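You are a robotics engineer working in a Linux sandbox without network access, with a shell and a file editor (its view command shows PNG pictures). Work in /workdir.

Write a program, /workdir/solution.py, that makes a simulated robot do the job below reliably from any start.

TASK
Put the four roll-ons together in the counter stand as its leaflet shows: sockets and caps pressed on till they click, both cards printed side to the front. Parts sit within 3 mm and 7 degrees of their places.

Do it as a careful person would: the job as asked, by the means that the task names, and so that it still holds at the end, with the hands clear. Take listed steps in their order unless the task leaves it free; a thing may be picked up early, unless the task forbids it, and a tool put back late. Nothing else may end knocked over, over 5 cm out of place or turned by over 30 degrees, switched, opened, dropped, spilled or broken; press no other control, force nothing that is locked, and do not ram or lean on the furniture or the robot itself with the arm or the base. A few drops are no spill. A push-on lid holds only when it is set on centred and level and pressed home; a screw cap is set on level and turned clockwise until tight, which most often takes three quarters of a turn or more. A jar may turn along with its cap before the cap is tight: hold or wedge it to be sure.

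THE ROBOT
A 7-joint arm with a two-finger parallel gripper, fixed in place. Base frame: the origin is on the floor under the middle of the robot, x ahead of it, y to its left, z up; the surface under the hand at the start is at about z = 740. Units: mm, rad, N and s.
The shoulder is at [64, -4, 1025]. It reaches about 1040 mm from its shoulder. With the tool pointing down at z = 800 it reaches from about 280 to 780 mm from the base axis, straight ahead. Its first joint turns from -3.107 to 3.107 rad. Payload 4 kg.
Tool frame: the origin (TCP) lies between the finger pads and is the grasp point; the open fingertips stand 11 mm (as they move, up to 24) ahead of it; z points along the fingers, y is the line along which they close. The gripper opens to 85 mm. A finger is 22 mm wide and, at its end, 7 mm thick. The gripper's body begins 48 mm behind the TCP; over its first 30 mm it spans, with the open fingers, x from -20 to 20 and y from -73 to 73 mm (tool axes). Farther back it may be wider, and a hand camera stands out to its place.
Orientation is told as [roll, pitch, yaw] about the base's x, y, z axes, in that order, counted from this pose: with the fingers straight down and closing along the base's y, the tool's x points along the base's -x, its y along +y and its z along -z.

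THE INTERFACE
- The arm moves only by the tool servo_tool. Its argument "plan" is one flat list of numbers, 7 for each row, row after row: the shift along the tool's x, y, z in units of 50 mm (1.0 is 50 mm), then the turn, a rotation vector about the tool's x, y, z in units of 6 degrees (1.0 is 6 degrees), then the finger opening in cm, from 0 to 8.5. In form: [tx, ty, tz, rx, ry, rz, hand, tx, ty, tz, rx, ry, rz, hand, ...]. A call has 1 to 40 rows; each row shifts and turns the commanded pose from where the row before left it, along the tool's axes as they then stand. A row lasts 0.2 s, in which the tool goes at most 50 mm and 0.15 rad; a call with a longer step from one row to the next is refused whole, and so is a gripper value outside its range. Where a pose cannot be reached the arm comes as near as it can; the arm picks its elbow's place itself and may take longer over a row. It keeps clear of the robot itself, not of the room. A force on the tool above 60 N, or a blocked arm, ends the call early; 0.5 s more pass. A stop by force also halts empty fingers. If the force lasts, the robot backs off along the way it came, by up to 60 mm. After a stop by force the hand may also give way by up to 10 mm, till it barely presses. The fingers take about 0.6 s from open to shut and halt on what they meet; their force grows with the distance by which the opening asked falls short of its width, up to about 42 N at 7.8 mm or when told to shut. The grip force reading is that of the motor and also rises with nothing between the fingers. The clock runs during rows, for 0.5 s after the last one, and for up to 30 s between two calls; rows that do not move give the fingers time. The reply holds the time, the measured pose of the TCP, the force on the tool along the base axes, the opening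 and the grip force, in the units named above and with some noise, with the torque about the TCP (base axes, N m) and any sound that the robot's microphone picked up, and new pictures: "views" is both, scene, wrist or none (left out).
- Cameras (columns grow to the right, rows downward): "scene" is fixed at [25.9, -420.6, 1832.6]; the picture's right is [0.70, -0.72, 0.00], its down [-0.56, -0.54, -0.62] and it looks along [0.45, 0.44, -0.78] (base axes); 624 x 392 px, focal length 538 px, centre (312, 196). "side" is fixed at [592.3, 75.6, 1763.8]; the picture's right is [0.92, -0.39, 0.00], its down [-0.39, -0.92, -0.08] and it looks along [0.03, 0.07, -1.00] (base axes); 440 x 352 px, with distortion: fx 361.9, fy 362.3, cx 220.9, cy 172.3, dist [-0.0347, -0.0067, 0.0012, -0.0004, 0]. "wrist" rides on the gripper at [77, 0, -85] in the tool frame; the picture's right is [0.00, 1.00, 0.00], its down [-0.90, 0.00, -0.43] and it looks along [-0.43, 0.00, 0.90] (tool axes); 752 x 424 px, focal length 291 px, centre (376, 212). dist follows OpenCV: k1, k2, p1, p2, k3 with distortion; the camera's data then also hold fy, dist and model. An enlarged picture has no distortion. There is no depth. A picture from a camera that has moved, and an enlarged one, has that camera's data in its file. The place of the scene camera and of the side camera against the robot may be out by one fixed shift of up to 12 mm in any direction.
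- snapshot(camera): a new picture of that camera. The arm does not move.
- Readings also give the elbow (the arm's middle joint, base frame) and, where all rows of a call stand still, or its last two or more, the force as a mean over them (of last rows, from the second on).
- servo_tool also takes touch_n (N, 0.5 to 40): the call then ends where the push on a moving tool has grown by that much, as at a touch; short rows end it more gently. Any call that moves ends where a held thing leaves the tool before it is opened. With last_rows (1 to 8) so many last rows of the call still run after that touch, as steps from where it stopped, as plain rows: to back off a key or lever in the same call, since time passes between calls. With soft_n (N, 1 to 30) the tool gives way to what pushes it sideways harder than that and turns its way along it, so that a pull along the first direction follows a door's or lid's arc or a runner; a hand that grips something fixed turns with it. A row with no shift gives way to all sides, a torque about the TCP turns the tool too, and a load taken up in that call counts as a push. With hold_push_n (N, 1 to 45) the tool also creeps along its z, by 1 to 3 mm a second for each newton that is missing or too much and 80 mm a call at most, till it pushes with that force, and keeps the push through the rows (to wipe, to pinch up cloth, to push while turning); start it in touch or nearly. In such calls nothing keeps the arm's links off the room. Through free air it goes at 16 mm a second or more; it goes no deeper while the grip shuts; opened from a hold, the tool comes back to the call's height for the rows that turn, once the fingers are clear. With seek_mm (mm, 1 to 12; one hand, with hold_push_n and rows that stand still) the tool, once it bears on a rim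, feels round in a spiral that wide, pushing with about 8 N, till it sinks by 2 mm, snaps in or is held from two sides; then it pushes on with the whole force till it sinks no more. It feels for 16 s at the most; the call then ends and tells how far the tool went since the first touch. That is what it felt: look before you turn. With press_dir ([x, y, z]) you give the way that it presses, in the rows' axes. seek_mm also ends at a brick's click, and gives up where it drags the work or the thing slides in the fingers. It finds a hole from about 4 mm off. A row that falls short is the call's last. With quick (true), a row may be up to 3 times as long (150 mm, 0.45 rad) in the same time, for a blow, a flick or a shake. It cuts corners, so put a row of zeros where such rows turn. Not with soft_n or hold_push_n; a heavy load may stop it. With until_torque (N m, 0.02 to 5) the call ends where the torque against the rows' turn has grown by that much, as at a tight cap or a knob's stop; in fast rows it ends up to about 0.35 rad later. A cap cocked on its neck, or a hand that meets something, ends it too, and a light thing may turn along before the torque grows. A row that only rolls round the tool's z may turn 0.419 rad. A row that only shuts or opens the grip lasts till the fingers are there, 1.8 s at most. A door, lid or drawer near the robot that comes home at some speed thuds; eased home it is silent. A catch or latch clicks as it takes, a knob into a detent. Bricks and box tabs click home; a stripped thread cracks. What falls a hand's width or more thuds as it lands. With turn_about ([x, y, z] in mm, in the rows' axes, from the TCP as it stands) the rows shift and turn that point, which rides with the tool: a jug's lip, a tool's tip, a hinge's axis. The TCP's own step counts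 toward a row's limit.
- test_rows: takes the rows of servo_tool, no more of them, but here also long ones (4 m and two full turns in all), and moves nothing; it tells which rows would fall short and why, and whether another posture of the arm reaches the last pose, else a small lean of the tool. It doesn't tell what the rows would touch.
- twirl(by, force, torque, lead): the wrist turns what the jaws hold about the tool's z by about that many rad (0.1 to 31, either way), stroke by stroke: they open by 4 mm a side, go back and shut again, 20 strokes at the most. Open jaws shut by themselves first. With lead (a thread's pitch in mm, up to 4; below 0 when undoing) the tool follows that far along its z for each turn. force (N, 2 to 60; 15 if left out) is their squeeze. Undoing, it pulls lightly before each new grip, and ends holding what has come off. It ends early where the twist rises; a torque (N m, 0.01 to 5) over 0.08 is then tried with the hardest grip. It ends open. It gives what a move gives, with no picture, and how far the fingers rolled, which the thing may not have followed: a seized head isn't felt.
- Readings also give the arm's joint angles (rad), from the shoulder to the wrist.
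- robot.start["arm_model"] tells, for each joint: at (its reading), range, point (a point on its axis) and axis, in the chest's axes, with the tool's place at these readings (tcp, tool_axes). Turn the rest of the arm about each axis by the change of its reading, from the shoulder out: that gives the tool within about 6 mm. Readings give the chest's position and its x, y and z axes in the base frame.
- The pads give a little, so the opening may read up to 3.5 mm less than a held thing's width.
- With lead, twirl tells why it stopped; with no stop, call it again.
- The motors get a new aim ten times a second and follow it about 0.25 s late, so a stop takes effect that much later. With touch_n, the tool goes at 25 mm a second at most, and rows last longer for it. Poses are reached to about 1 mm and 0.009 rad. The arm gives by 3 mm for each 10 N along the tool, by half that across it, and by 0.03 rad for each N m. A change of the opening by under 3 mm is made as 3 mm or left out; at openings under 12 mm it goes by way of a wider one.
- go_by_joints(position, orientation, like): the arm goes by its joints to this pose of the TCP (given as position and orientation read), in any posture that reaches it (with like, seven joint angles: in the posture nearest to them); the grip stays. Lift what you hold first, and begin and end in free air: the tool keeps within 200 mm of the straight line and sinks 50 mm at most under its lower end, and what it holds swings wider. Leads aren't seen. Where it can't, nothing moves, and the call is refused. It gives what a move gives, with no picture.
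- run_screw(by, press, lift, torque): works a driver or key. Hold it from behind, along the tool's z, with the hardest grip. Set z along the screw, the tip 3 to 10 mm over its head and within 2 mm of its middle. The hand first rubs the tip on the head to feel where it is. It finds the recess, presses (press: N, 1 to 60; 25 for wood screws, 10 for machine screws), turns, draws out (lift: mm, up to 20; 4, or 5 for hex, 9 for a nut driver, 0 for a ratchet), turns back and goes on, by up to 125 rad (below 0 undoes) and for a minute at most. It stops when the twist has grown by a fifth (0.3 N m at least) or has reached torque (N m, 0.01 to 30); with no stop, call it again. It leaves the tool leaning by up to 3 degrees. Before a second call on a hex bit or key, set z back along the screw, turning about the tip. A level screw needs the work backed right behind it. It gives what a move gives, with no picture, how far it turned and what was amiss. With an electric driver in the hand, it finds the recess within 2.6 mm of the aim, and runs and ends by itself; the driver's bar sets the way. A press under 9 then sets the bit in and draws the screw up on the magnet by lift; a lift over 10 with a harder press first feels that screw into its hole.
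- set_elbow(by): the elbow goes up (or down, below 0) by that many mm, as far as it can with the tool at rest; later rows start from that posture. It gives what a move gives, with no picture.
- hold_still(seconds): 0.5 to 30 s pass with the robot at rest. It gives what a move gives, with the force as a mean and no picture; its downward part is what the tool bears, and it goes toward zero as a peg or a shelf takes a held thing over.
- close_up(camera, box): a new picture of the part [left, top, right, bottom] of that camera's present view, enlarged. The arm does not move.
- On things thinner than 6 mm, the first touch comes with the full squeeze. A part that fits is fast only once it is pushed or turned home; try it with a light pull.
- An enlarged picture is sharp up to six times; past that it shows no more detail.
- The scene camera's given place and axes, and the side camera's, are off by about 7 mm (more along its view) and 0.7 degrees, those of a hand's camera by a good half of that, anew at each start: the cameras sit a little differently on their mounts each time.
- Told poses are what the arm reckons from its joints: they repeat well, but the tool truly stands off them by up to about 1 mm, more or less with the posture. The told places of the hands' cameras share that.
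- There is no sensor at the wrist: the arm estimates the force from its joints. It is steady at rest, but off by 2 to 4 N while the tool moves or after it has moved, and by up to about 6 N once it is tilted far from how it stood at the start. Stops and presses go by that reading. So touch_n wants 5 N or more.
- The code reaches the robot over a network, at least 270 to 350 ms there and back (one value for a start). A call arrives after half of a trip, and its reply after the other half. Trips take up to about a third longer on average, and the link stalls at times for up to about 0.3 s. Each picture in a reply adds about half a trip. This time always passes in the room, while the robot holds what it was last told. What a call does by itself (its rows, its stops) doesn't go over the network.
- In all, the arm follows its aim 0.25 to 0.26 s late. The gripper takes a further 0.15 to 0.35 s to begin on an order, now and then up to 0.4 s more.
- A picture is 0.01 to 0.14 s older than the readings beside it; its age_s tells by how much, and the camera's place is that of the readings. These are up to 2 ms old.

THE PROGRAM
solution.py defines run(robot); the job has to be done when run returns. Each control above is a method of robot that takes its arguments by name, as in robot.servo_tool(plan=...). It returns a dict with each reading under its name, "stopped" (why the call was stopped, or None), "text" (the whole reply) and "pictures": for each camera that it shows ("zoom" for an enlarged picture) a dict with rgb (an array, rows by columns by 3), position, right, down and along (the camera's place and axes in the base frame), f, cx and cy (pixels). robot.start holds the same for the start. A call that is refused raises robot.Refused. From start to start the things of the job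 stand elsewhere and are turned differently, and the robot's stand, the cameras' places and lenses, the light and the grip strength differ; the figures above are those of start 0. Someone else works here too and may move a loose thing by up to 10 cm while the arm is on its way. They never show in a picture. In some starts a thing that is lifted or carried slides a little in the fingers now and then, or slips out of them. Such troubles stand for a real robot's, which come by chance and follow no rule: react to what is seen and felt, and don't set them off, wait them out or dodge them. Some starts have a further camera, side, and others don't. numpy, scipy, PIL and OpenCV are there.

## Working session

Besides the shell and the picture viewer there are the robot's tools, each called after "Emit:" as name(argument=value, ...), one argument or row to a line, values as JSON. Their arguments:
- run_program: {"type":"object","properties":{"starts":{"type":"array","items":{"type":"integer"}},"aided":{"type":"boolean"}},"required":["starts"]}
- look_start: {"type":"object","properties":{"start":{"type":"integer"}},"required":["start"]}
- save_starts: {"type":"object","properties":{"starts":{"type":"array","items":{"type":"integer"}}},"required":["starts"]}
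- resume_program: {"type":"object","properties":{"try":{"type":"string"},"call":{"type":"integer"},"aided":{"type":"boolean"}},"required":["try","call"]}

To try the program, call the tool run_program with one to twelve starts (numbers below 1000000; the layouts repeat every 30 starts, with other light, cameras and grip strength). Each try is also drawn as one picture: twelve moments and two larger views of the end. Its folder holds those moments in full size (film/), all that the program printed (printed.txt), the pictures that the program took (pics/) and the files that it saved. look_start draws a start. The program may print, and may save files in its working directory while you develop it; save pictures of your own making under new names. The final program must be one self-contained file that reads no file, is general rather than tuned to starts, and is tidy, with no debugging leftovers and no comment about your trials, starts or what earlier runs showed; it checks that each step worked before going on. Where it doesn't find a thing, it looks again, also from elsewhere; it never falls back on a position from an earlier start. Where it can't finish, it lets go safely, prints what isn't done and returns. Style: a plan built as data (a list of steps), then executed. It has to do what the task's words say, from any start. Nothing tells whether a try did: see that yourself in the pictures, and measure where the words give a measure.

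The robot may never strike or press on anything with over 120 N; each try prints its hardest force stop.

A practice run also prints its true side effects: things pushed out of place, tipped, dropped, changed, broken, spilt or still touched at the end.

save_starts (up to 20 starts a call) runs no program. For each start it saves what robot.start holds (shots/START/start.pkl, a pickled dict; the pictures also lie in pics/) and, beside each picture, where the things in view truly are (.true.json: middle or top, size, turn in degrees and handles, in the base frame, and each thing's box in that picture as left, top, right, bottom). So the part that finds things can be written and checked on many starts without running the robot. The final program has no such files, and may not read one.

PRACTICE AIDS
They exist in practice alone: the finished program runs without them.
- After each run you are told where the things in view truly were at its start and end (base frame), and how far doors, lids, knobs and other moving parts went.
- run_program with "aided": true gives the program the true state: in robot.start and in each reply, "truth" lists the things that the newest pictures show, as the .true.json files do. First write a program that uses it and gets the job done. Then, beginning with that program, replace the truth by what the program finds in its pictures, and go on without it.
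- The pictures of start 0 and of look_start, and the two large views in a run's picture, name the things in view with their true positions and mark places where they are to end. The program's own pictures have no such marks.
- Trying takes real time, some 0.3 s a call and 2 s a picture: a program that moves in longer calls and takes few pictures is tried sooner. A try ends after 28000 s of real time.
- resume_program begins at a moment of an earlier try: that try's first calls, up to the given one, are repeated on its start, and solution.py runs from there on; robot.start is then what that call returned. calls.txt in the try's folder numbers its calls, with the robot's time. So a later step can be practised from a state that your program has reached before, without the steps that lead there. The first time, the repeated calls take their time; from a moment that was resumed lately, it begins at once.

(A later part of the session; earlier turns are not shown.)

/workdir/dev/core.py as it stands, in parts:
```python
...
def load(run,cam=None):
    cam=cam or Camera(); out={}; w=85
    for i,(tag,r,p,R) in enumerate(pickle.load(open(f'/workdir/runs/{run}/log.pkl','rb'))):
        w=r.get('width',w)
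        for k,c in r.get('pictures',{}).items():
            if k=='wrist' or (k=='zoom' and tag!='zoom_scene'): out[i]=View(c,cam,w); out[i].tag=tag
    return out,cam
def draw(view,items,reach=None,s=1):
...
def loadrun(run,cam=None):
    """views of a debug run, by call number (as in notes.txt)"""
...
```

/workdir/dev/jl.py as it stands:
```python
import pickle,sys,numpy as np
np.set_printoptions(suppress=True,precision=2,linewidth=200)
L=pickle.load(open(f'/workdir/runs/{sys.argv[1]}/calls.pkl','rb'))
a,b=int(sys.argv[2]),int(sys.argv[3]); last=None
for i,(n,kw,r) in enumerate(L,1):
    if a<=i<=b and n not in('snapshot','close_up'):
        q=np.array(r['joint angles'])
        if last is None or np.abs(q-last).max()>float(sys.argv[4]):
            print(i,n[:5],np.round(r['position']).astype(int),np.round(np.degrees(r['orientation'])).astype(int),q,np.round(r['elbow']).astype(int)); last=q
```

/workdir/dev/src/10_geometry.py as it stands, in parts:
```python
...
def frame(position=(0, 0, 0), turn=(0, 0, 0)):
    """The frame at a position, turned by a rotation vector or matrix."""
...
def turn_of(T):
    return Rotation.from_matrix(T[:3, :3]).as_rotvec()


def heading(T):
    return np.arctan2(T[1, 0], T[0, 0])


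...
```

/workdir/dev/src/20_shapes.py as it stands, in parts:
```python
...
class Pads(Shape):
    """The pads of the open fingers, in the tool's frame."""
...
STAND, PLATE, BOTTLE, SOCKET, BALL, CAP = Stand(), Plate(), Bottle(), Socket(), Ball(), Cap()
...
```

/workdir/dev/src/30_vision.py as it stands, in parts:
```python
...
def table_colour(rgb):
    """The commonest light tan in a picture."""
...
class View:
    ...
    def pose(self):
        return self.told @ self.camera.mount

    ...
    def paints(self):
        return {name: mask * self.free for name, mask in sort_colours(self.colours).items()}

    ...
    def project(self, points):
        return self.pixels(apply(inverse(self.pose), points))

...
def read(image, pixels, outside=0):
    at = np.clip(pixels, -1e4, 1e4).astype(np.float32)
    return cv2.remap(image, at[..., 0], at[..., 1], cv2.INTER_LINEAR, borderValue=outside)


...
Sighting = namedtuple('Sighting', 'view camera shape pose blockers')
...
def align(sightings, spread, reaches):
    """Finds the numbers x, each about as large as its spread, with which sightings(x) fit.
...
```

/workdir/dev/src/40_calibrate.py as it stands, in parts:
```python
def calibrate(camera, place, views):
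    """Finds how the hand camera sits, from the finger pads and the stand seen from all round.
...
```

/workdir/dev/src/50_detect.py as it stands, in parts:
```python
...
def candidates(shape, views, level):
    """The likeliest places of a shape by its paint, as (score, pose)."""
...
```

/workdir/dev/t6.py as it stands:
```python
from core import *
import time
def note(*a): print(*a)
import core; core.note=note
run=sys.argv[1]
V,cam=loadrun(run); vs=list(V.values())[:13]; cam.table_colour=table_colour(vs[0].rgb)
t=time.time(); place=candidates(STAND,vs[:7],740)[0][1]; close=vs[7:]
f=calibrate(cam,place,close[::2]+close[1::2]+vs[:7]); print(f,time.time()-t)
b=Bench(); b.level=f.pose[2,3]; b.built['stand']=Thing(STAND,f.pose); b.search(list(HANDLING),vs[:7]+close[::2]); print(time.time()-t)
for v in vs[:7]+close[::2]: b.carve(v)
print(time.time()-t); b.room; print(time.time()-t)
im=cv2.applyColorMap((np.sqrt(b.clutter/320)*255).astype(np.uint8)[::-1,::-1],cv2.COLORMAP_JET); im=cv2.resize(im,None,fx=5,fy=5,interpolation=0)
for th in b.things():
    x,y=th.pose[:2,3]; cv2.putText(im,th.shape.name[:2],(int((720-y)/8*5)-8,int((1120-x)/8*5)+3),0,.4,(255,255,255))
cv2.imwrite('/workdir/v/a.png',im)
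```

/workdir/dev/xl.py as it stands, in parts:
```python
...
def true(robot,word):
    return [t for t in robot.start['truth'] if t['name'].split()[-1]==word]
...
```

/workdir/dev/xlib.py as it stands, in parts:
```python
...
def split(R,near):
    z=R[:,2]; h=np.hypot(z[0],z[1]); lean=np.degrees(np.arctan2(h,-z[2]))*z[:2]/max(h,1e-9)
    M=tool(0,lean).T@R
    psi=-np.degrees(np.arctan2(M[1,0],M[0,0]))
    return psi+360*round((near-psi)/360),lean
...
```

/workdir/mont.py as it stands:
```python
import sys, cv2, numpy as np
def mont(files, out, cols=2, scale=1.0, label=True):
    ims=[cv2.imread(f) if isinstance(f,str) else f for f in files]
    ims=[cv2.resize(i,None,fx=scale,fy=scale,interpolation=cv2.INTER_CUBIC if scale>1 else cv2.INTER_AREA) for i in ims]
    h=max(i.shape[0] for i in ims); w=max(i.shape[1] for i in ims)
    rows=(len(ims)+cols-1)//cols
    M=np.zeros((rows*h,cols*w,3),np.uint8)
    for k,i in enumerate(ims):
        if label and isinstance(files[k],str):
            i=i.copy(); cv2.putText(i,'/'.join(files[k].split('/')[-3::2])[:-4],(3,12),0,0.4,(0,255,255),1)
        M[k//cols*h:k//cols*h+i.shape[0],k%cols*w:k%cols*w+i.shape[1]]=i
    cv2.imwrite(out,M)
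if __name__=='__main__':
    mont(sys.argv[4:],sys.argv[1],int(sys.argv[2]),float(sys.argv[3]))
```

```bash
cd /workdir; for s in 1 4; do echo "### $s"; grep -A40 "==== header" runs/017_start$s/notes.txt | cut -c1-260 | head -24; done; echo "### 8"; grep -A60 "==== header" runs/017_start8/notes.txt | cut -c1-150 | head -52; echo "### 9"; head -8 runs/017_start9/notes.txt | cut -c1-200; for s in 7 10; do grep "found \[" runs/017_start$s/notes.txt | cut -c1-500; done
```

```text
### 1
 343 ==== header card
 344 travel 0.0 5 [658.1 298.2 934.4] [-140.5   15.9   13.1]
 347 travel 0.0 5 [484.5 349.5 928.7] [-140.5   23.5   19.3]
 349 travel 0.0 5 [606.9 256.1 926.8] [-140.5   37.2   30.6]
 352 card 0.97 360 [-0.   4.8 -0.5] [595.1 435.6 747.3] [  0.3   4.3 176.7]
 352 print -0.43 0.98 0.199
 352 print -0.34 0.93 0.216
 352 print -0.67 0.98 0.195
 353 choose 36.3 [595.1 435.6 747.3] [-182.9   14.7   -3.5]
 354 travel 40.5 3 [594.2 441.7 910.5] [-182.9   14.7   -3.5]
 355    !! 701.2 [593.6, 433.8, 917.7] 18.9 {'stopped': 'stopped in row 15: the force on the tool passed its limit at 60 N (the readings are from after the stop); the commanded pose is now the measured one'}
 355 TROUBLE the hand did not get where it was sent (stopped in row 15: the force on the tool passed its limit at 60 N (the readings are from after the stop); the commanded pose is now the measured one)
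 356 travel 0.5 3 [ 550.   40. 1060.] [-180.    20.6   -0. ]
 375 found [('ba', 582, -13), ('ba', 584, 41), ('ba', 585, 96), ('ba', 588, 149), ('bo', 582, -13), ('bo', 583, 40), ('bo', 584, 95), ('bo', 587, 149), ('ca', 582, -13), ('ca', 584, 41), ('ca', 585, 96), ('ca', 587, 149), ('he', 595, 440), ('pl', 584, 67), ('s
 376 travel 29.8 5 [658.  298.2 934.3] [-140.5   15.9   13.1]
 379 travel 0.0 5 [484.4 349.5 928.7] [-140.5   23.5   19.3]
 381 travel 0.0 5 [606.9 256.1 926.7] [-140.5   37.2   30.6]
 384 card 0.99 360 [-0.2  4.6 -0.5] [595.3 435.7 747.2] [  0.1   4.3 176.7]
 384 print -0.43 0.98 0.2
 384 print -0.34 0.93 0.219
 384 print -0.67 0.98 0.196
 385 choose 36.6 [595.3 435.7 747.2] [-182.9   14.8   -3.6]
 386 travel 40.9 3 [594.2 441.8 910.4] [-182.9   14.8   -3.6]
 388 TROUBLE the hand did not get where it was sent (None)
### 4
 333 ==== header card
 334 travel 0.0 5 [632.9 382.3 927.2] [-146.3   32.5   21.7]
 336 travel 0.3 5 [731.3 267.6 927.6] [-146.3   40.1   26.7]
 339 travel 0.6 5 [703.2 429.2 935.2] [-146.3   17.2   11.4]
 342 card 0.82 394 [-0.5  0.8 -0.7] [737.8 450.7 747.8] [-2.3  0.2 -1. ]
 342 print 0.31 0.98 0.21
 342 print 0.67 0.98 0.194
 343 choose 32.6 [737.8 450.7 747.8] [-180.4   29.8   -2.6]
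 344 travel 32.2 4 [735.  455.7 911.3] [-180.4   29.8   -2.6]
 346    !! 721.5 [741.6, 434.5, 917.1] 19.5 {'the wrist leant on something, up to 35 N': '', 'stopped': 'stopped in row 2: the arm was blocked (hand on something outside); the commanded pose is now the measured one'}
 346 TROUBLE the hand did not get where it was sent (stopped in row 2: the arm was blocked (hand on something outside); the commanded pose is now the measured one)
 347    !! 723.2 [744.1, 431.3, 951.1] 19.5 {'the wrist leant on something, up to 22 N': '', 'stopped': 'stopped in row 2: the arm was blocked; the commanded pose is now the measured one'}
 347 travel 0.0 3 [ 550.   40. 1060.] [-180.    20.6   -0. ]
 364 found [('ba', 615, 100), ('ba', 616, -11), ('ba', 616, 152), ('ba', 617, 43), ('bo', 616, -11), ('bo', 616, 44), ('bo', 616, 97), ('bo', 616, 151), ('ca', 615, 98), ('ca', 617, -11), ('ca', 617, 43), ('ca', 617, 153), ('he', 739, 450), ('pl', 616, 70), ('
 365 travel 14.5 5 [633.1 382.6 927.2] [-146.3   32.4   21.7]
 367 travel 1.0 5 [731.6 268.  927.6] [-146.3   40.1   26.7]
 370 travel 0.1 5 [703.4 429.5 935.2] [-146.3   17.2   11.5]
 372 card 0.89 394 [-0.8 -0.1 -1.3] [737.8 450.1 747.3] [-2.6  0.3 -1. ]
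 372 print 0.31 0.98 0.206
 372 print 0.67 0.98 0.192
 373 choose 33.7 [737.8 450.1 747.3] [-180.3   29.7   -2.9]
 374 travel 33.2 4 [735.2 456.  910.7] [-180.3   29.7   -2.9]
 375    !! 793.0 [721.9, 432.0, 914.7] 19.2 {'the wrist leant on something, up to 25 N': '', 'stopped': 'stopped in row 14: the arm was blocked; the commanded pose is now the measured one'}
 375 TROUBLE the hand did not get where it was sent (stopped in row 14: the arm was blocked; the commanded pose is now the measured one)
### 8
 334 ==== header card
 335 travel 0.0 5 [679.3 387.9 934.1] [-136.1   14.9   14.3]
 337 travel 0.0 5 [502.3 425.6 928.5] [-136.1   21.9   21.1]
 339 travel 0.0 5 [631.6 341.9 926.6] [-136.1   34.7   33.4]
 342 card 0.86 355 [ 0.5 -1.6 -0.9] [605.2 523.6 746.5] [  0.1   3.8 177.6]
 342 print -0.41 0.98 0.207
 342 print -0.37 0.93 0.224
 342 print -0.67 0.98 0.198
 343 choose 36.9 [605.2 523.6 746.5] [-181.7   29.9   -3.4]
 344 travel 37.5 3 [602.2 529.  910. ] [-181.7   29.9   -3.4]
 347 found 0.9 220 [-0.1  0.1  0. ]
 351 grip 0.95 102 [3.1 0.5 0.3] [-0.1 -2.6 -0.3]
 351 travel 30.9 3 [659.6 177.4 916.1] [-270.1    0.1  -32.5]
 353 stand 0.95 134 [0.2 0.4]
 354 grip 0.99 104 [-1.3 -0.1 -1.1] [0.1 1.5 0.3]
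 356 gap 2.0 [-0.3  0.1]
 361 seated 0.92 95 [-0.5 -0.5 -0.4] [ 1.4  0.  -0.1]
 361 top -3.6
 369 seated 0.99 120 [-0.  -0.4  0.2] [-0.3 -0.   0.2]
 369 top 0.2
 369 ==== ticket
 370 travel 0.0 5 [564.7 402.5 891.7] [-128.    12.7   16.3]
 373 travel 0.0 5 [523.9 350.3 884.1] [-128.    29.7   38. ]
 376 travel 0.0 5 [446.5 494.8 891.7] [-128.    12.7   16.3]
 378 card 0.93 310 [ 1.4 -1.3  0.4] [471.3 530.3 747.9] [  0.1  -4.1 177.8]
 378 print -0.29 1.0 0.115
 378 print -0.58 1.0 0.243
 379 choose 20.7 [471.3 530.3 747.9] [-2.1 -0.   2.6]
 380 travel 13.2 4 [471.4 527.9 834.2] [-2.1 -0.   2.6]
 384 found 0.82 204 [ 0.3 -0.1  0. ]
 388 grip 0.77 107 [ 0.2 -0.1 -2.3] [-0.   0.4 -0.6]
 388 travel 4.0 3 [555.8 171.1 836.8] [-90.9   9.6  -0.5]
 390 stand 0.94 81 [-0.1 -0.8]
 391 grip 0.9 104 [-0.6  0.  -0.9] [0.2 1.  0.6]
 393 gap 3.9 [0.1 0.5]
 395 grip 0.92 101 [ 1.  -0.3 -0.4] [-0.8 -0.9  0. ]
 397 gap 11.8 [-0.6  0.7]
 399 grip 0.86 101 [ 0.6  0.  -0.4] [ 0.4 -0.7  0.1]
 401 gap 12.1 [3.2 0.2]
 403 grip 0.82 105 [-0.   0.2 -1.4] [-0.1  0.6 -0.3]
 405 gap 5.8 [-2.5  0.6]
 407 grip 0.75 106 [ 1.  -0.2 -0. ] [-0.8 -1.4  0. ]
 409 gap 14.3 [5.7 0. ]
 411 grip 0.85 102 [-0.2 -0.   0.4] [ 0.1  0.1 -0.1]
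 413 gap 13.0 [-6.8  0.5]
 415 grip 0.83 109 [ 0.1  0.1 -0.3] [ 0.1 -0.4 -0.1]
 417 gap 14.3 [10.1  0.2]
 419 grip 0.87 112 [ 0.7 -0.  -2.1] [-0.4  0.4  0.1]
 421 gap 15.8 [-9.   0.5]
 423 grip 0.82 111 [ 0.9 -0.1 -0.1] [-0.3 -2.  -0. ]
 426 gap 17.2 [10.   1.3]
 429 grip 0.93 102 [ 0.4 -0.1  1.7] [ 1.2 -0.7  0.8]
### 9
  16 travel 52.0 5 [620.  76. 900.] [-90.   0.  -0.]
  20 travel 10.8 5 [580.  76. 900.] [-180.    34.4   -0. ]
  23 travel 3.2 5 [620.  76. 900.] [-270.   -0.    0.]
  27 calibrate 0.29 3790
  27 calibrate 0.25 3747
  27 Traceback (most recent call last):
  File "solution.py", line 1310, in run
    try: _run(tap)
  26 found [('ba', 365, 45), ('ba', 583, -210), ('ba', 705, 27), ('ba', 814, -297), ('bo', 361, 112), ('bo', 365, 242), ('bo', 703, 102), ('ca', 415, -103), ('ca', 503, -226), ('ca', 649, -186), ('ca', 718, -178), ('he', 742, 429), ('pl', 495, 70), ('so', 470, 234), ('so', 589, 264), ('so', 657, 292), ('so', 721, 235), ('st', 600, 44), ('ti', 610, 445)]
 110 found [('ba', 365, 45), ('ba', 583, -210), ('ba', 705, 28), ('ba', 814, -297), ('bo', 597, -37), ('bo', 598, 17), ('bo', 600, 72), ('ca', 415, -103), ('ca', 503, -226), ('ca', 649, -186), ('ca', 718, -178), ('he', 742, 429), ('pl', 600, 45), ('so', 470, 234), ('so', 589, 264), ('so', 658, 292), ('so', 721, 235), ('st', 600, 45), ('ti', 609, 445)]
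 128 found [('ba', 365, 45), ('ba', 583, -210), ('ba', 705, 28), ('ba', 814, -297), ('bo', 597, -37), ('bo', 598, 17), ('bo', 600, 72), ('ca', 415, -102), ('ca', 503, -226), ('ca', 650, -186), ('ca', 718, -178), ('he', 743, 430), ('pl', 600, 45), ('so', 470, 234), ('so', 589, 264), ('so', 657, 292), ('so', 721, 235), ('st', 600, 45), ('ti', 609, 446)]
  27 found [('ba', 366, -1), ('ba', 390, -79), ('ba', 411, 98), ('ba', 710, 93), ('bo', 310, 229), ('bo', 422, 247), ('bo', 791, 301), ('ca', 359, -154), ('ca', 470, -238), ('ca', 594, -258), ('ca', 754, -266), ('he', 615, 341), ('pl', 487, 20), ('so', 509, 207), ('so', 559, 247), ('so', 641, 185), ('so', 659, 248), ('st', 607, 20), ('ti', 482, 322)]
 112 found [('ba', 366, -1), ('ba', 390, -79), ('ba', 411, 98), ('ba', 710, 93), ('bo', 606, 45), ('bo', 610, -8), ('bo', 615, -62), ('ca', 359, -154), ('ca', 470, -238), ('ca', 594, -258), ('ca', 754, -266), ('he', 615, 341), ('pl', 608, 19), ('so', 509, 207), ('so', 559, 247), ('so', 641, 185), ('so', 659, 248), ('st', 607, 20), ('ti', 483, 323)]
 130 found [('ba', 366, -1), ('ba', 390, -79), ('ba', 411, 97), ('ba', 710, 93), ('bo', 606, 45), ('bo', 610, -8), ('bo', 615, -62), ('ca', 359, -154), ('ca', 470, -238), ('ca', 594, -258), ('ca', 754, -266), ('he', 615, 341), ('pl', 608, 19), ('so', 509, 207), ('so', 559, 247), ('so', 641, 185), ('so', 659, 248), ('st', 607, 20), ('ti', 483, 321)]
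```

```bash
cd /workdir/dev && cat > t9.py <<'E'
from core import *
import glob
for run in ['014_start0','017_start1','016_start2','016_start3','017_start4','016_start5','016_start6','017_start7','017_start8','017_start9','017_start10','017_start11','017_start12']:
    V,cam=loadrun(run); vs=list(V.values())[:7]; cam.table_colour=table_colour(vs[0].rgb); s=int(run.split('start')[1])
    g=np.stack(np.meshgrid(np.arange(250,1000,5.),np.arange(200,800,1.),[740.],indexing='ij'),-1)[:,:,0]
    n=sum(read(v.paints['table'],v.project(g))>.5 for v in vs)
    e=np.array([200+(np.flatnonzero(r>0).max() if (r>0).any() else 0) for r in n])
    T=json.load(open(f'/workdir/shots/{s}/pics/000_scene.true.json')); T=T if isinstance(T,list) else T['things']
    c={t['name'].split()[-1]:(t['centre'][:2],t['yaw'],t.get('tilt')) for t in T if t['name'].split()[-1] in('card','ticket')}
    print(s,'edge',np.median(e[:30]),np.median(e[-40:]),c)
E
python3 t9.py; python3 jl.py 017_start4 343 347 0.001; python3 jl.py 017_start4 374 376 0.001;  python3 jl.py 017_start1 354 356 0.001; python3 jl.py 017_start1 386 389 0.001; cd ..; python3 mont.py v/a.png 2 0.8 runs/017_start4/pics/$(ls runs/017_start4/pics | grep png | tail -17 | head -1) runs/017_start4/film/10*.png runs/017_start9/pics/0{05,22,25}*.png runs/017_start9/film/11*.png; ls runs/017_start9/pics | grep png
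```

```text
0 edge 542.0 544.0 {'card': ([678.0, 467.0], 2.0, 2), 'ticket': ([544.0, 460.0], 2.0, 0)}
1 edge 483.0 488.0 {'card': ([596.0, 438.0], -3.0, 2), 'ticket': ([462.0, 444.0], -3.0, 0)}
2 edge 435.0 438.0 {'card': ([604.0, 379.0], -1.0, 2), 'ticket': ([470.0, 379.0], -1.0, 0)}
3 edge 389.0 389.0 {'card': ([653.0, 301.0], 1.0, 2), 'ticket': ([519.0, 296.0], 1.0, 0)}
4 edge 494.0 493.0 {'card': ([738.0, 454.0], -1.0, 2), 'ticket': ([604.0, 454.0], -1.0, 0)}
5 edge 401.0 397.0 {'card': ([694.0, 273.0], -10.0, 2), 'ticket': ([562.0, 294.0], -10.0, 0)}
6 edge 599.0 597.0 {'card': ([654.0, 549.0], -2.0, 2), 'ticket': ([520.0, 552.0], -2.0, 0)}
7 edge 479.0 483.0 {'card': ([743.0, 432.0], -7.0, 2), 'ticket': ([609.0, 446.0], -7.0, 0)}
8 edge 602.0 596.0 {'card': ([606.0, 525.0], -2.0, 2), 'ticket': ([472.0, 528.0], -2.0, 0)}
9 edge 508.0 505.0 {'card': ([643.0, 406.0], 2.0, 2), 'ticket': ([510.0, 398.0], 2.0, 0)}
10 edge 439.0 440.0 {'card': ([616.0, 343.0], 8.0, 2), 'ticket': ([483.0, 323.0], 8.0, 0)}
11 edge 379.5 382.0 {'card': ([726.0, 300.0], -13.0, 2), 'ticket': ([595.0, 328.0], -13.0, 0)}
12 edge 387.0 391.0 {'card': ([719.0, 336.0], 7.0, 2), 'ticket': ([586.0, 317.0], 7.0, 0)}
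344 servo [704 429 936] [   0   21 -146] [ 0.63  0.98  0.13  0.69 -0.13  1.11  0.05] [ 347  201 1257]
345 servo [741 435 915] [   1   30 -180] [ 0.81  1.1   0.44  0.61 -0.06  1.05 -0.66] [ 324  268 1213]
346 servo [742 434 917] [  1  29 179] [ 0.79  1.12  0.43  0.54 -0.07  1.12 -0.67] [ 333  265 1205]
347 servo [744 431 951] [  3  28 179] [ 0.74  1.18  0.43  0.27 -0.07  1.35 -0.67] [ 351  260 1182]
374 servo [703 430 935] [   0   21 -146] [ 0.58  0.99 -0.04  0.69  0.03  1.1  -0.01] [ 357  187 1257]
375 servo [722 432 915] [   3   30 -180] [ 0.81  1.07  0.33  0.66  0.09  1.07 -0.74] [ 318  264 1226]
376 servo [ 723  432 1016] [   3   29 -180] [ 0.76  1.08  0.32  0.29  0.07  1.41 -0.67] [ 333  253 1221]
354 servo [608 256 927] [   0   48 -140] [ 0.03  0.55 -0.35  2.01  0.67 -0.22 -0.28] [ 277    1 1386]
355 servo [594 434 918] [  2  15 180] [ 0.61  0.94 -0.45  0.9   0.62  1.25 -1.04] [ 341  187 1277]
356 servo [ 594  433 1018] [  2  15 180] [ 0.65  0.9  -0.45  0.64  0.58  1.51 -0.92] [ 324  192 1290]
386 servo [607 256 926] [   0   48 -140] [ 0.    0.56 -0.39  2.01  0.58 -0.21 -0.18] [ 279   -6 1384]
387 servo [598 434 916] [  1  15 177] [ 0.62  0.94 -0.41  0.89  0.57  1.24 -1.04] [ 340  191 1275]
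388 servo [598 434 915] [  1  15 177] [ 0.62  0.94 -0.41  0.89  0.57  1.24 -1.05] [ 340  191 1275]
389 servo [604 416 927] [  4  14 177] [ 0.62  0.95 -0.38  0.82  0.56  1.33 -1.02] [ 340  194 1272]
000_scene.png
000_side.png
000_wrist.png
005_wrist.png
007_wrist.png
010_wrist.png
013_wrist.png
015_wrist.png
018_wrist.png
020_wrist.png
024_wrist.png
025_zoom.png
028_wrist.png
029_zoom.png
033_wrist.png
034_zoom.png[ WARN:0@0.052] global loadsave.cpp:275 findDecoder imread_('runs/017_start9/pics/022*.png'): can't open/read file: check file path/integrity
Traceback (most recent call last):
  File "/workdir/mont.py", line 14, in <module>
    mont(sys.argv[4:],sys.argv[1],int(sys.argv[2]),float(sys.argv[3]))
    ~~~~^^^^^^^^^^^^^^^^^^^^^^^^^^^^^^^^^^^^^^^^^^^^^^^^^^^^^^^^^^^^^^
  File "/workdir/mont.py", line 4, in mont
    ims=[cv2.resize(i,None,fx=scale,fy=scale,interpolation=cv2.INTER_CUBIC if scale>1 else cv2.INTER_AREA) for i in ims]
         ~~~~~~~~~~^^^^^^^^^^^^^^^^^^^^^^^^^^^^^^^^^^^^^^^^^^^^^^^^^^^^^^^^^^^^^^^^^^^^^^^^^^^^^^^^^^^^^^^
cv2.error: OpenCV(4.12.0) /io/opencv/modules/imgproc/src/resize.cpp:4208: error: (-215:Assertion failed) !ssize.empty() in function 'resize'
```

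```bash
cd /workdir; ls runs/017_start8/pics | grep png | tail -22 | tr '\n' ' '; P=runs/017_start8/pics; F=($(ls $P/*.png | tail -16)); python3 mont.py v/a.png 3 0.6 runs/017_start9/pics/0{05,24,28}_wrist.png ${F[@]:1:6}; cd dev; python3 t6.py 017_start9 | head -3
```

```text
399_wrist.png 400_zoom.png 408_zoom.png 416_zoom.png 420_zoom.png 424_zoom.png 426_zoom.png 427_wrist.png 431_wrist.png 432_zoom.png 436_zoom.png 438_wrist.png 439_zoom.png 444_zoom.png 448_zoom.png 452_zoom.png 456_zoom.png 460_zoom.png 464_zoom.png 468_zoom.png 472_zoom.png 479_zoom.png calibrate 0.29 3790
calibrate 0.25 3747
Fit(pose=array([[ -0.008,  -1.   ,   0.   , 617.649],
```

View /workdir/runs/017_start10/film.png

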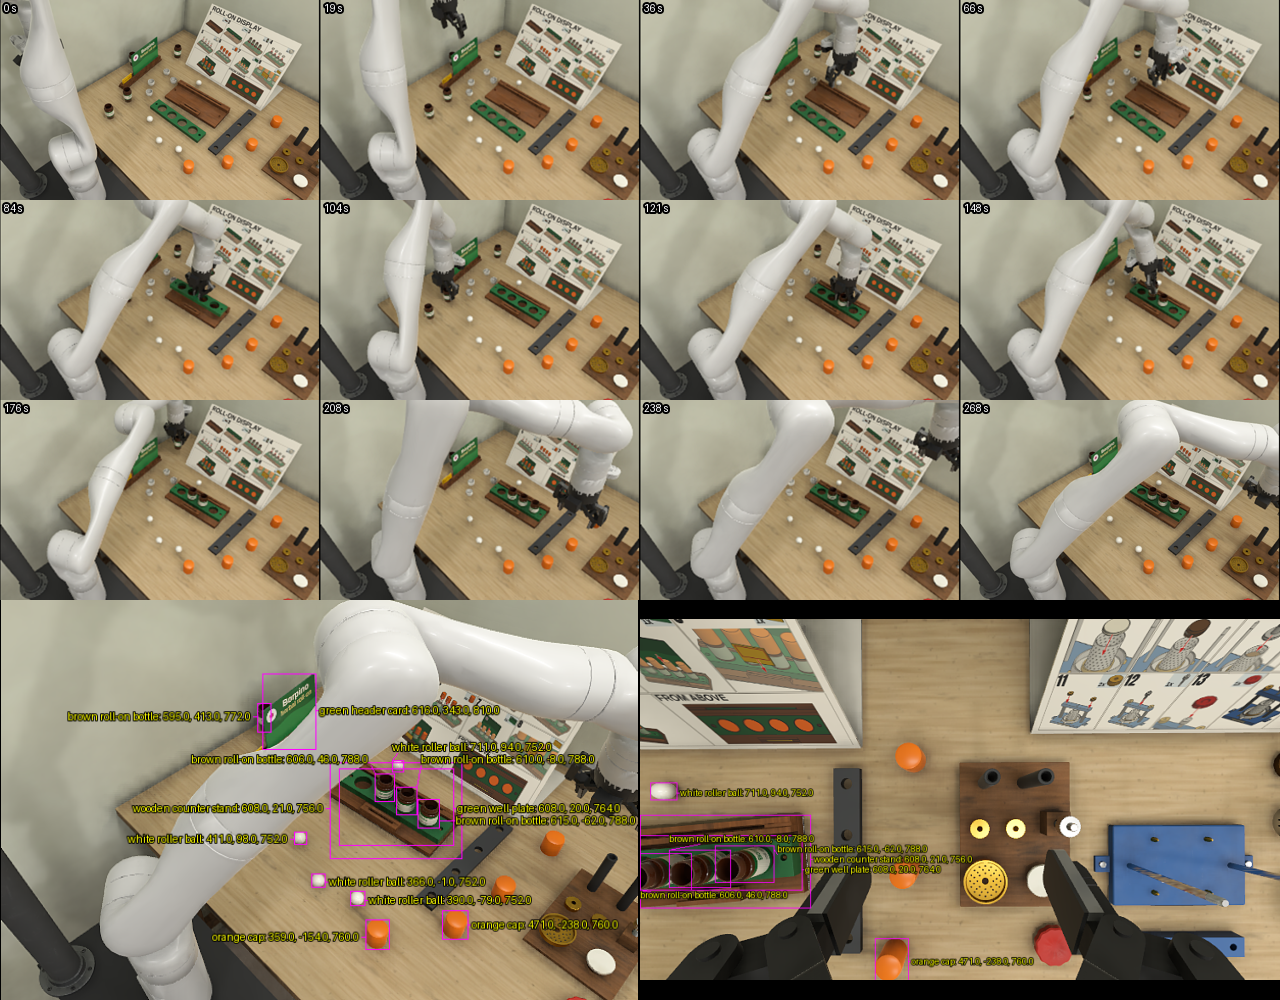

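```bash
cd /workdir/dev; cat > t10.py <<'E'
from core import *
run='017_start9'
V,cam=loadrun(run); vs=list(V.values())[:13]; cam.table_colour=table_colour(vs[0].rgb); close=vs[7:]; views=close[::2]+close[1::2]
def sightings(x):
    mount = camera.mount @ frame(x[:3], x[3:6])
    return [Sighting(v, v.told @ mount, Pads(), v.tool, []) for v in views[:3]]
camera=cam
ims=[draw(views[0],[(Pads(),views[0].tool)],s=2)[400:848,400:1152]]
x,c=align(sightings,[4]*3+[0.004]*3,(8,5,3,2,1,.5)); print(x,c)
cam.mount=frame(x[:3],x[3:6])
ims.append(draw(views[0],[(Pads(),views[0].tool)],s=2)[400:848,400:1152])
P='/workdir/runs/017_start8/pics/'
mont(ims+[P+n+'.png' for n in('432_zoom','436_zoom','439_zoom','444_zoom')],'/workdir/v/a.png',2,0.8)
E
python3 t10.py
```

```text
[ 0.866  3.331 11.792  0.002  0.003 -0.003] [[229 234]
 [220 234]
 [227 234]]
```

View /workdir/v/a.png

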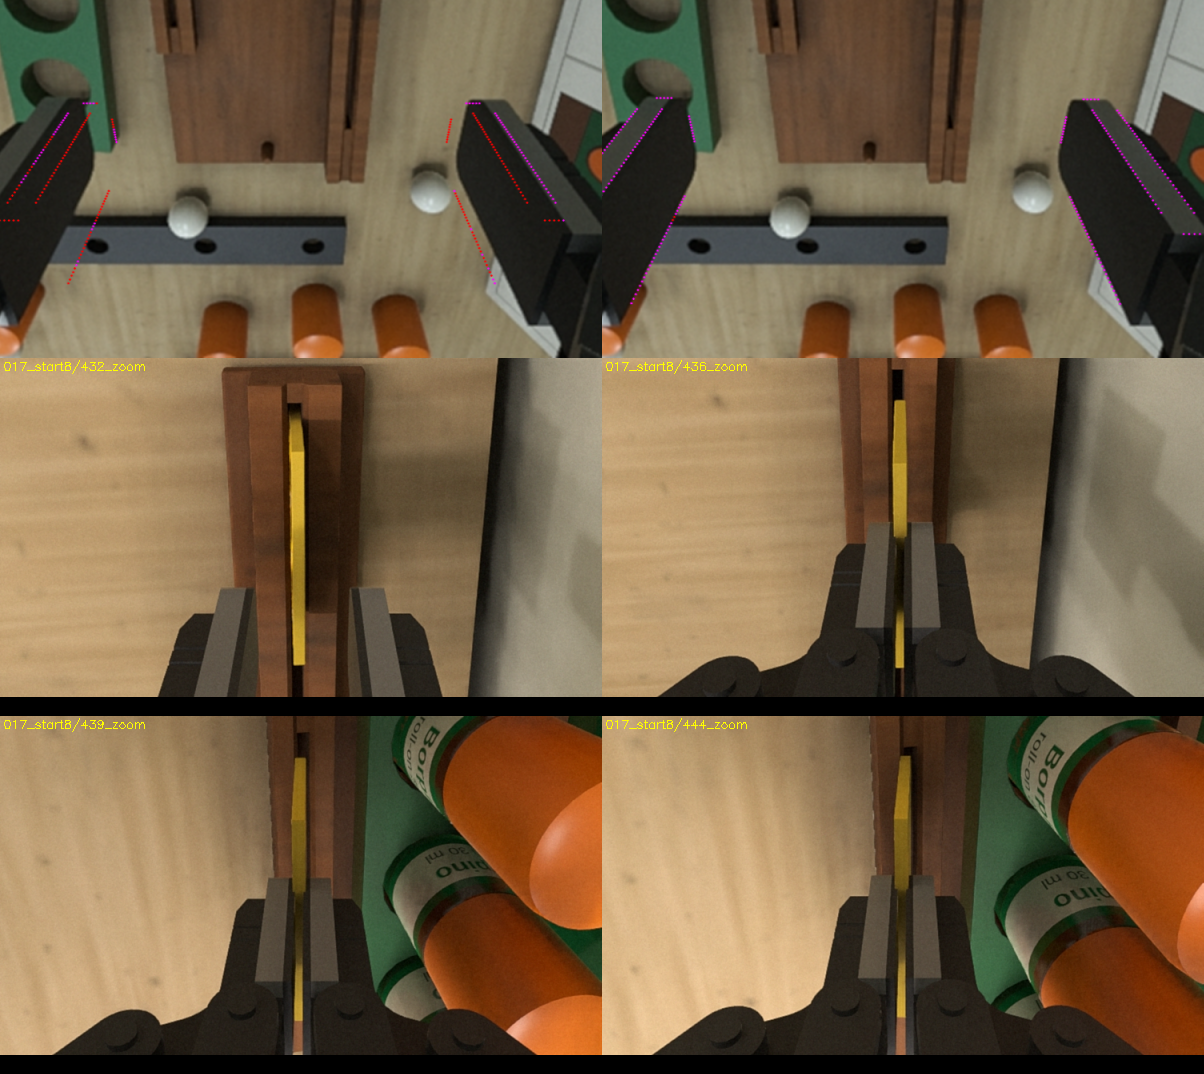

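```bash
cd /workdir/dev; cat > t10.py <<'E'
from core import *
run='017_start9'
V,cam=loadrun(run); vs=list(V.values())[:13]; cam.table_colour=table_colour(vs[0].rgb); close=vs[7:]; views=close[::2]+close[1::2]+vs[:7]
place=candidates(STAND,vs[:7],740)[0][1]; print(place[:3,3],np.degrees(heading(place)))
f=calibrate(cam,place,views); print(f.pose[:3,3],np.degrees(heading(f.pose)),cam.mount[:3,3],turn_of(cam.mount))
print([round(v.f,1) for v in vs])
mont([draw(v,[(STAND,f.pose)],3) for v in (views[0],views[1],views[2],views[3],views[4],views[6])],'/workdir/v/a.png',2,0.8)
E
python3 t10.py
```

```text
[620.  76. 740.] 92.0
calibrate 0.29 3790
calibrate 0.25 3747
[617.649  70.502 738.425] 90.47521141354606 [ 0.492  3.282 11.796] [ 0.001  0.006 -0.005]
[291.3, 291.3, 291.3, 291.3, 291.3, 291.3, 291.3, 291.3, 460.3, 291.3, 496.8, 291.3, 462.2]
```

View /workdir/v/a.png

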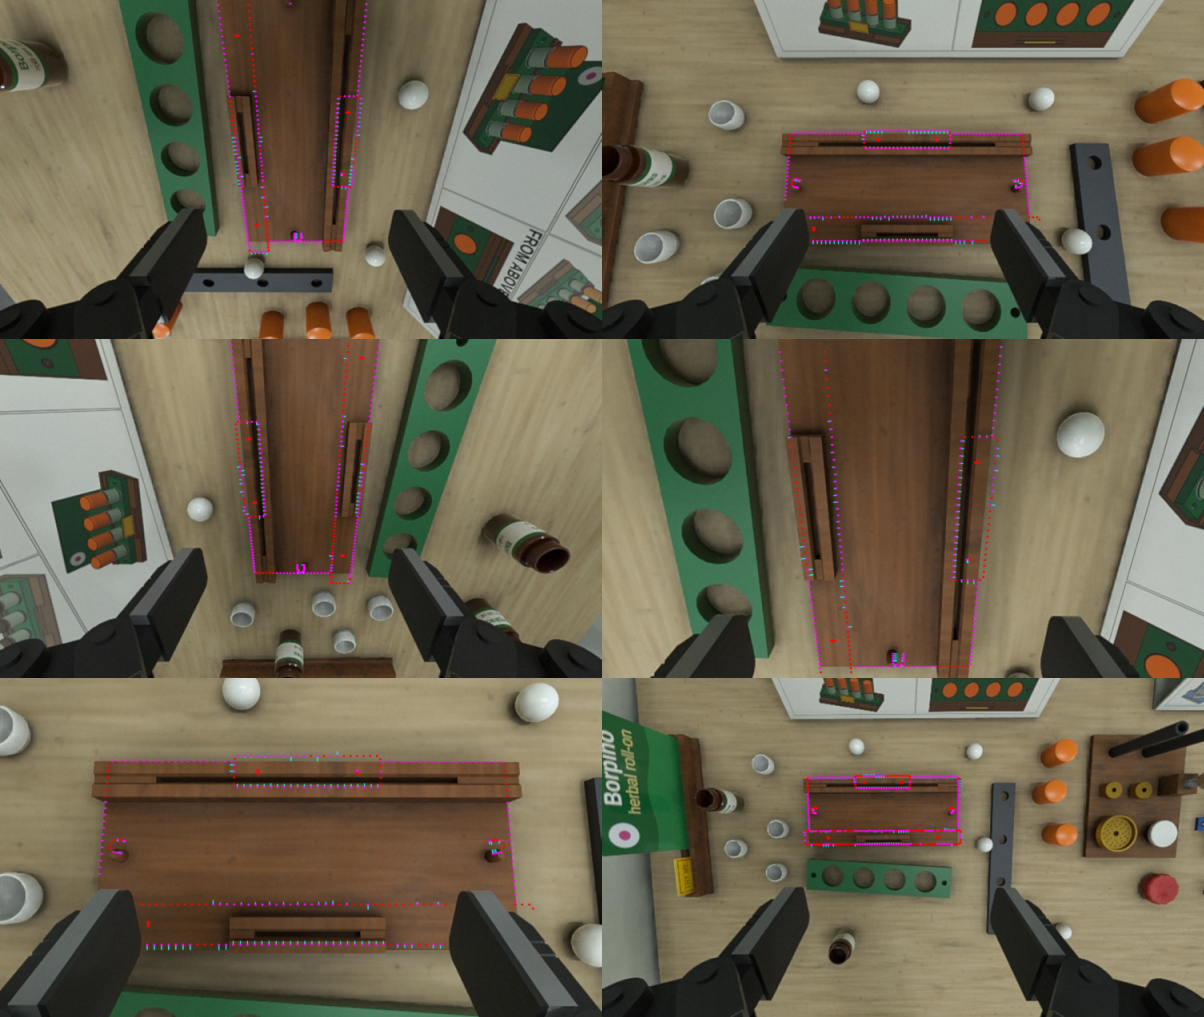

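```bash
cd /workdir; wc -l dev/src/*; ls dev runs
```

```text
  185 dev/src/10_geometry.py
  153 dev/src/20_shapes.py
  200 dev/src/30_vision.py
   22 dev/src/40_calibrate.py
  160 dev/src/50_detect.py
  127 dev/src/60_arm.py
  427 dev/src/70_job.py
 1274 total
dev:
ba.py
c1.py
c2.py
cal0.pk
cal31.pk
cal32.pk
cal33.pk
cal34.pk
cal35.pk
cal36.pk
cal37.pk
cal38.pk
cal39.pk
core.py
dbg.py
e1.py
e2.py
e3.py
e4.py
e5.py
e6.py
e7.py
jl.py
joint.py
k005.npy
m1.pk
m1.py
m2.py
mk.sh
src
t0.py
t1.py
t10.py
t2.py
t3.py
t4.py
t5.py
t6.py
t7.py
t8.py
t9.py
tomo.py
util.py
x1.py
x2.py
x3.py
xl.py
xlib.py

runs:
003_start0
004_start0
005_start0
006_start30
006_start31
006_start32
006_start33
006_start34
006_start35
006_start36
006_start37
006_start38
006_start39
007_start0
008_start0
009_start0
010_start0
011_start0
012_start0
013_start0
014_start0
015_start0
016_start1
016_start2
016_start3
016_start4
016_start5
016_start6
017_start1
017_start10
017_start11
017_start12
017_start4
017_start7
017_start8
017_start9
```

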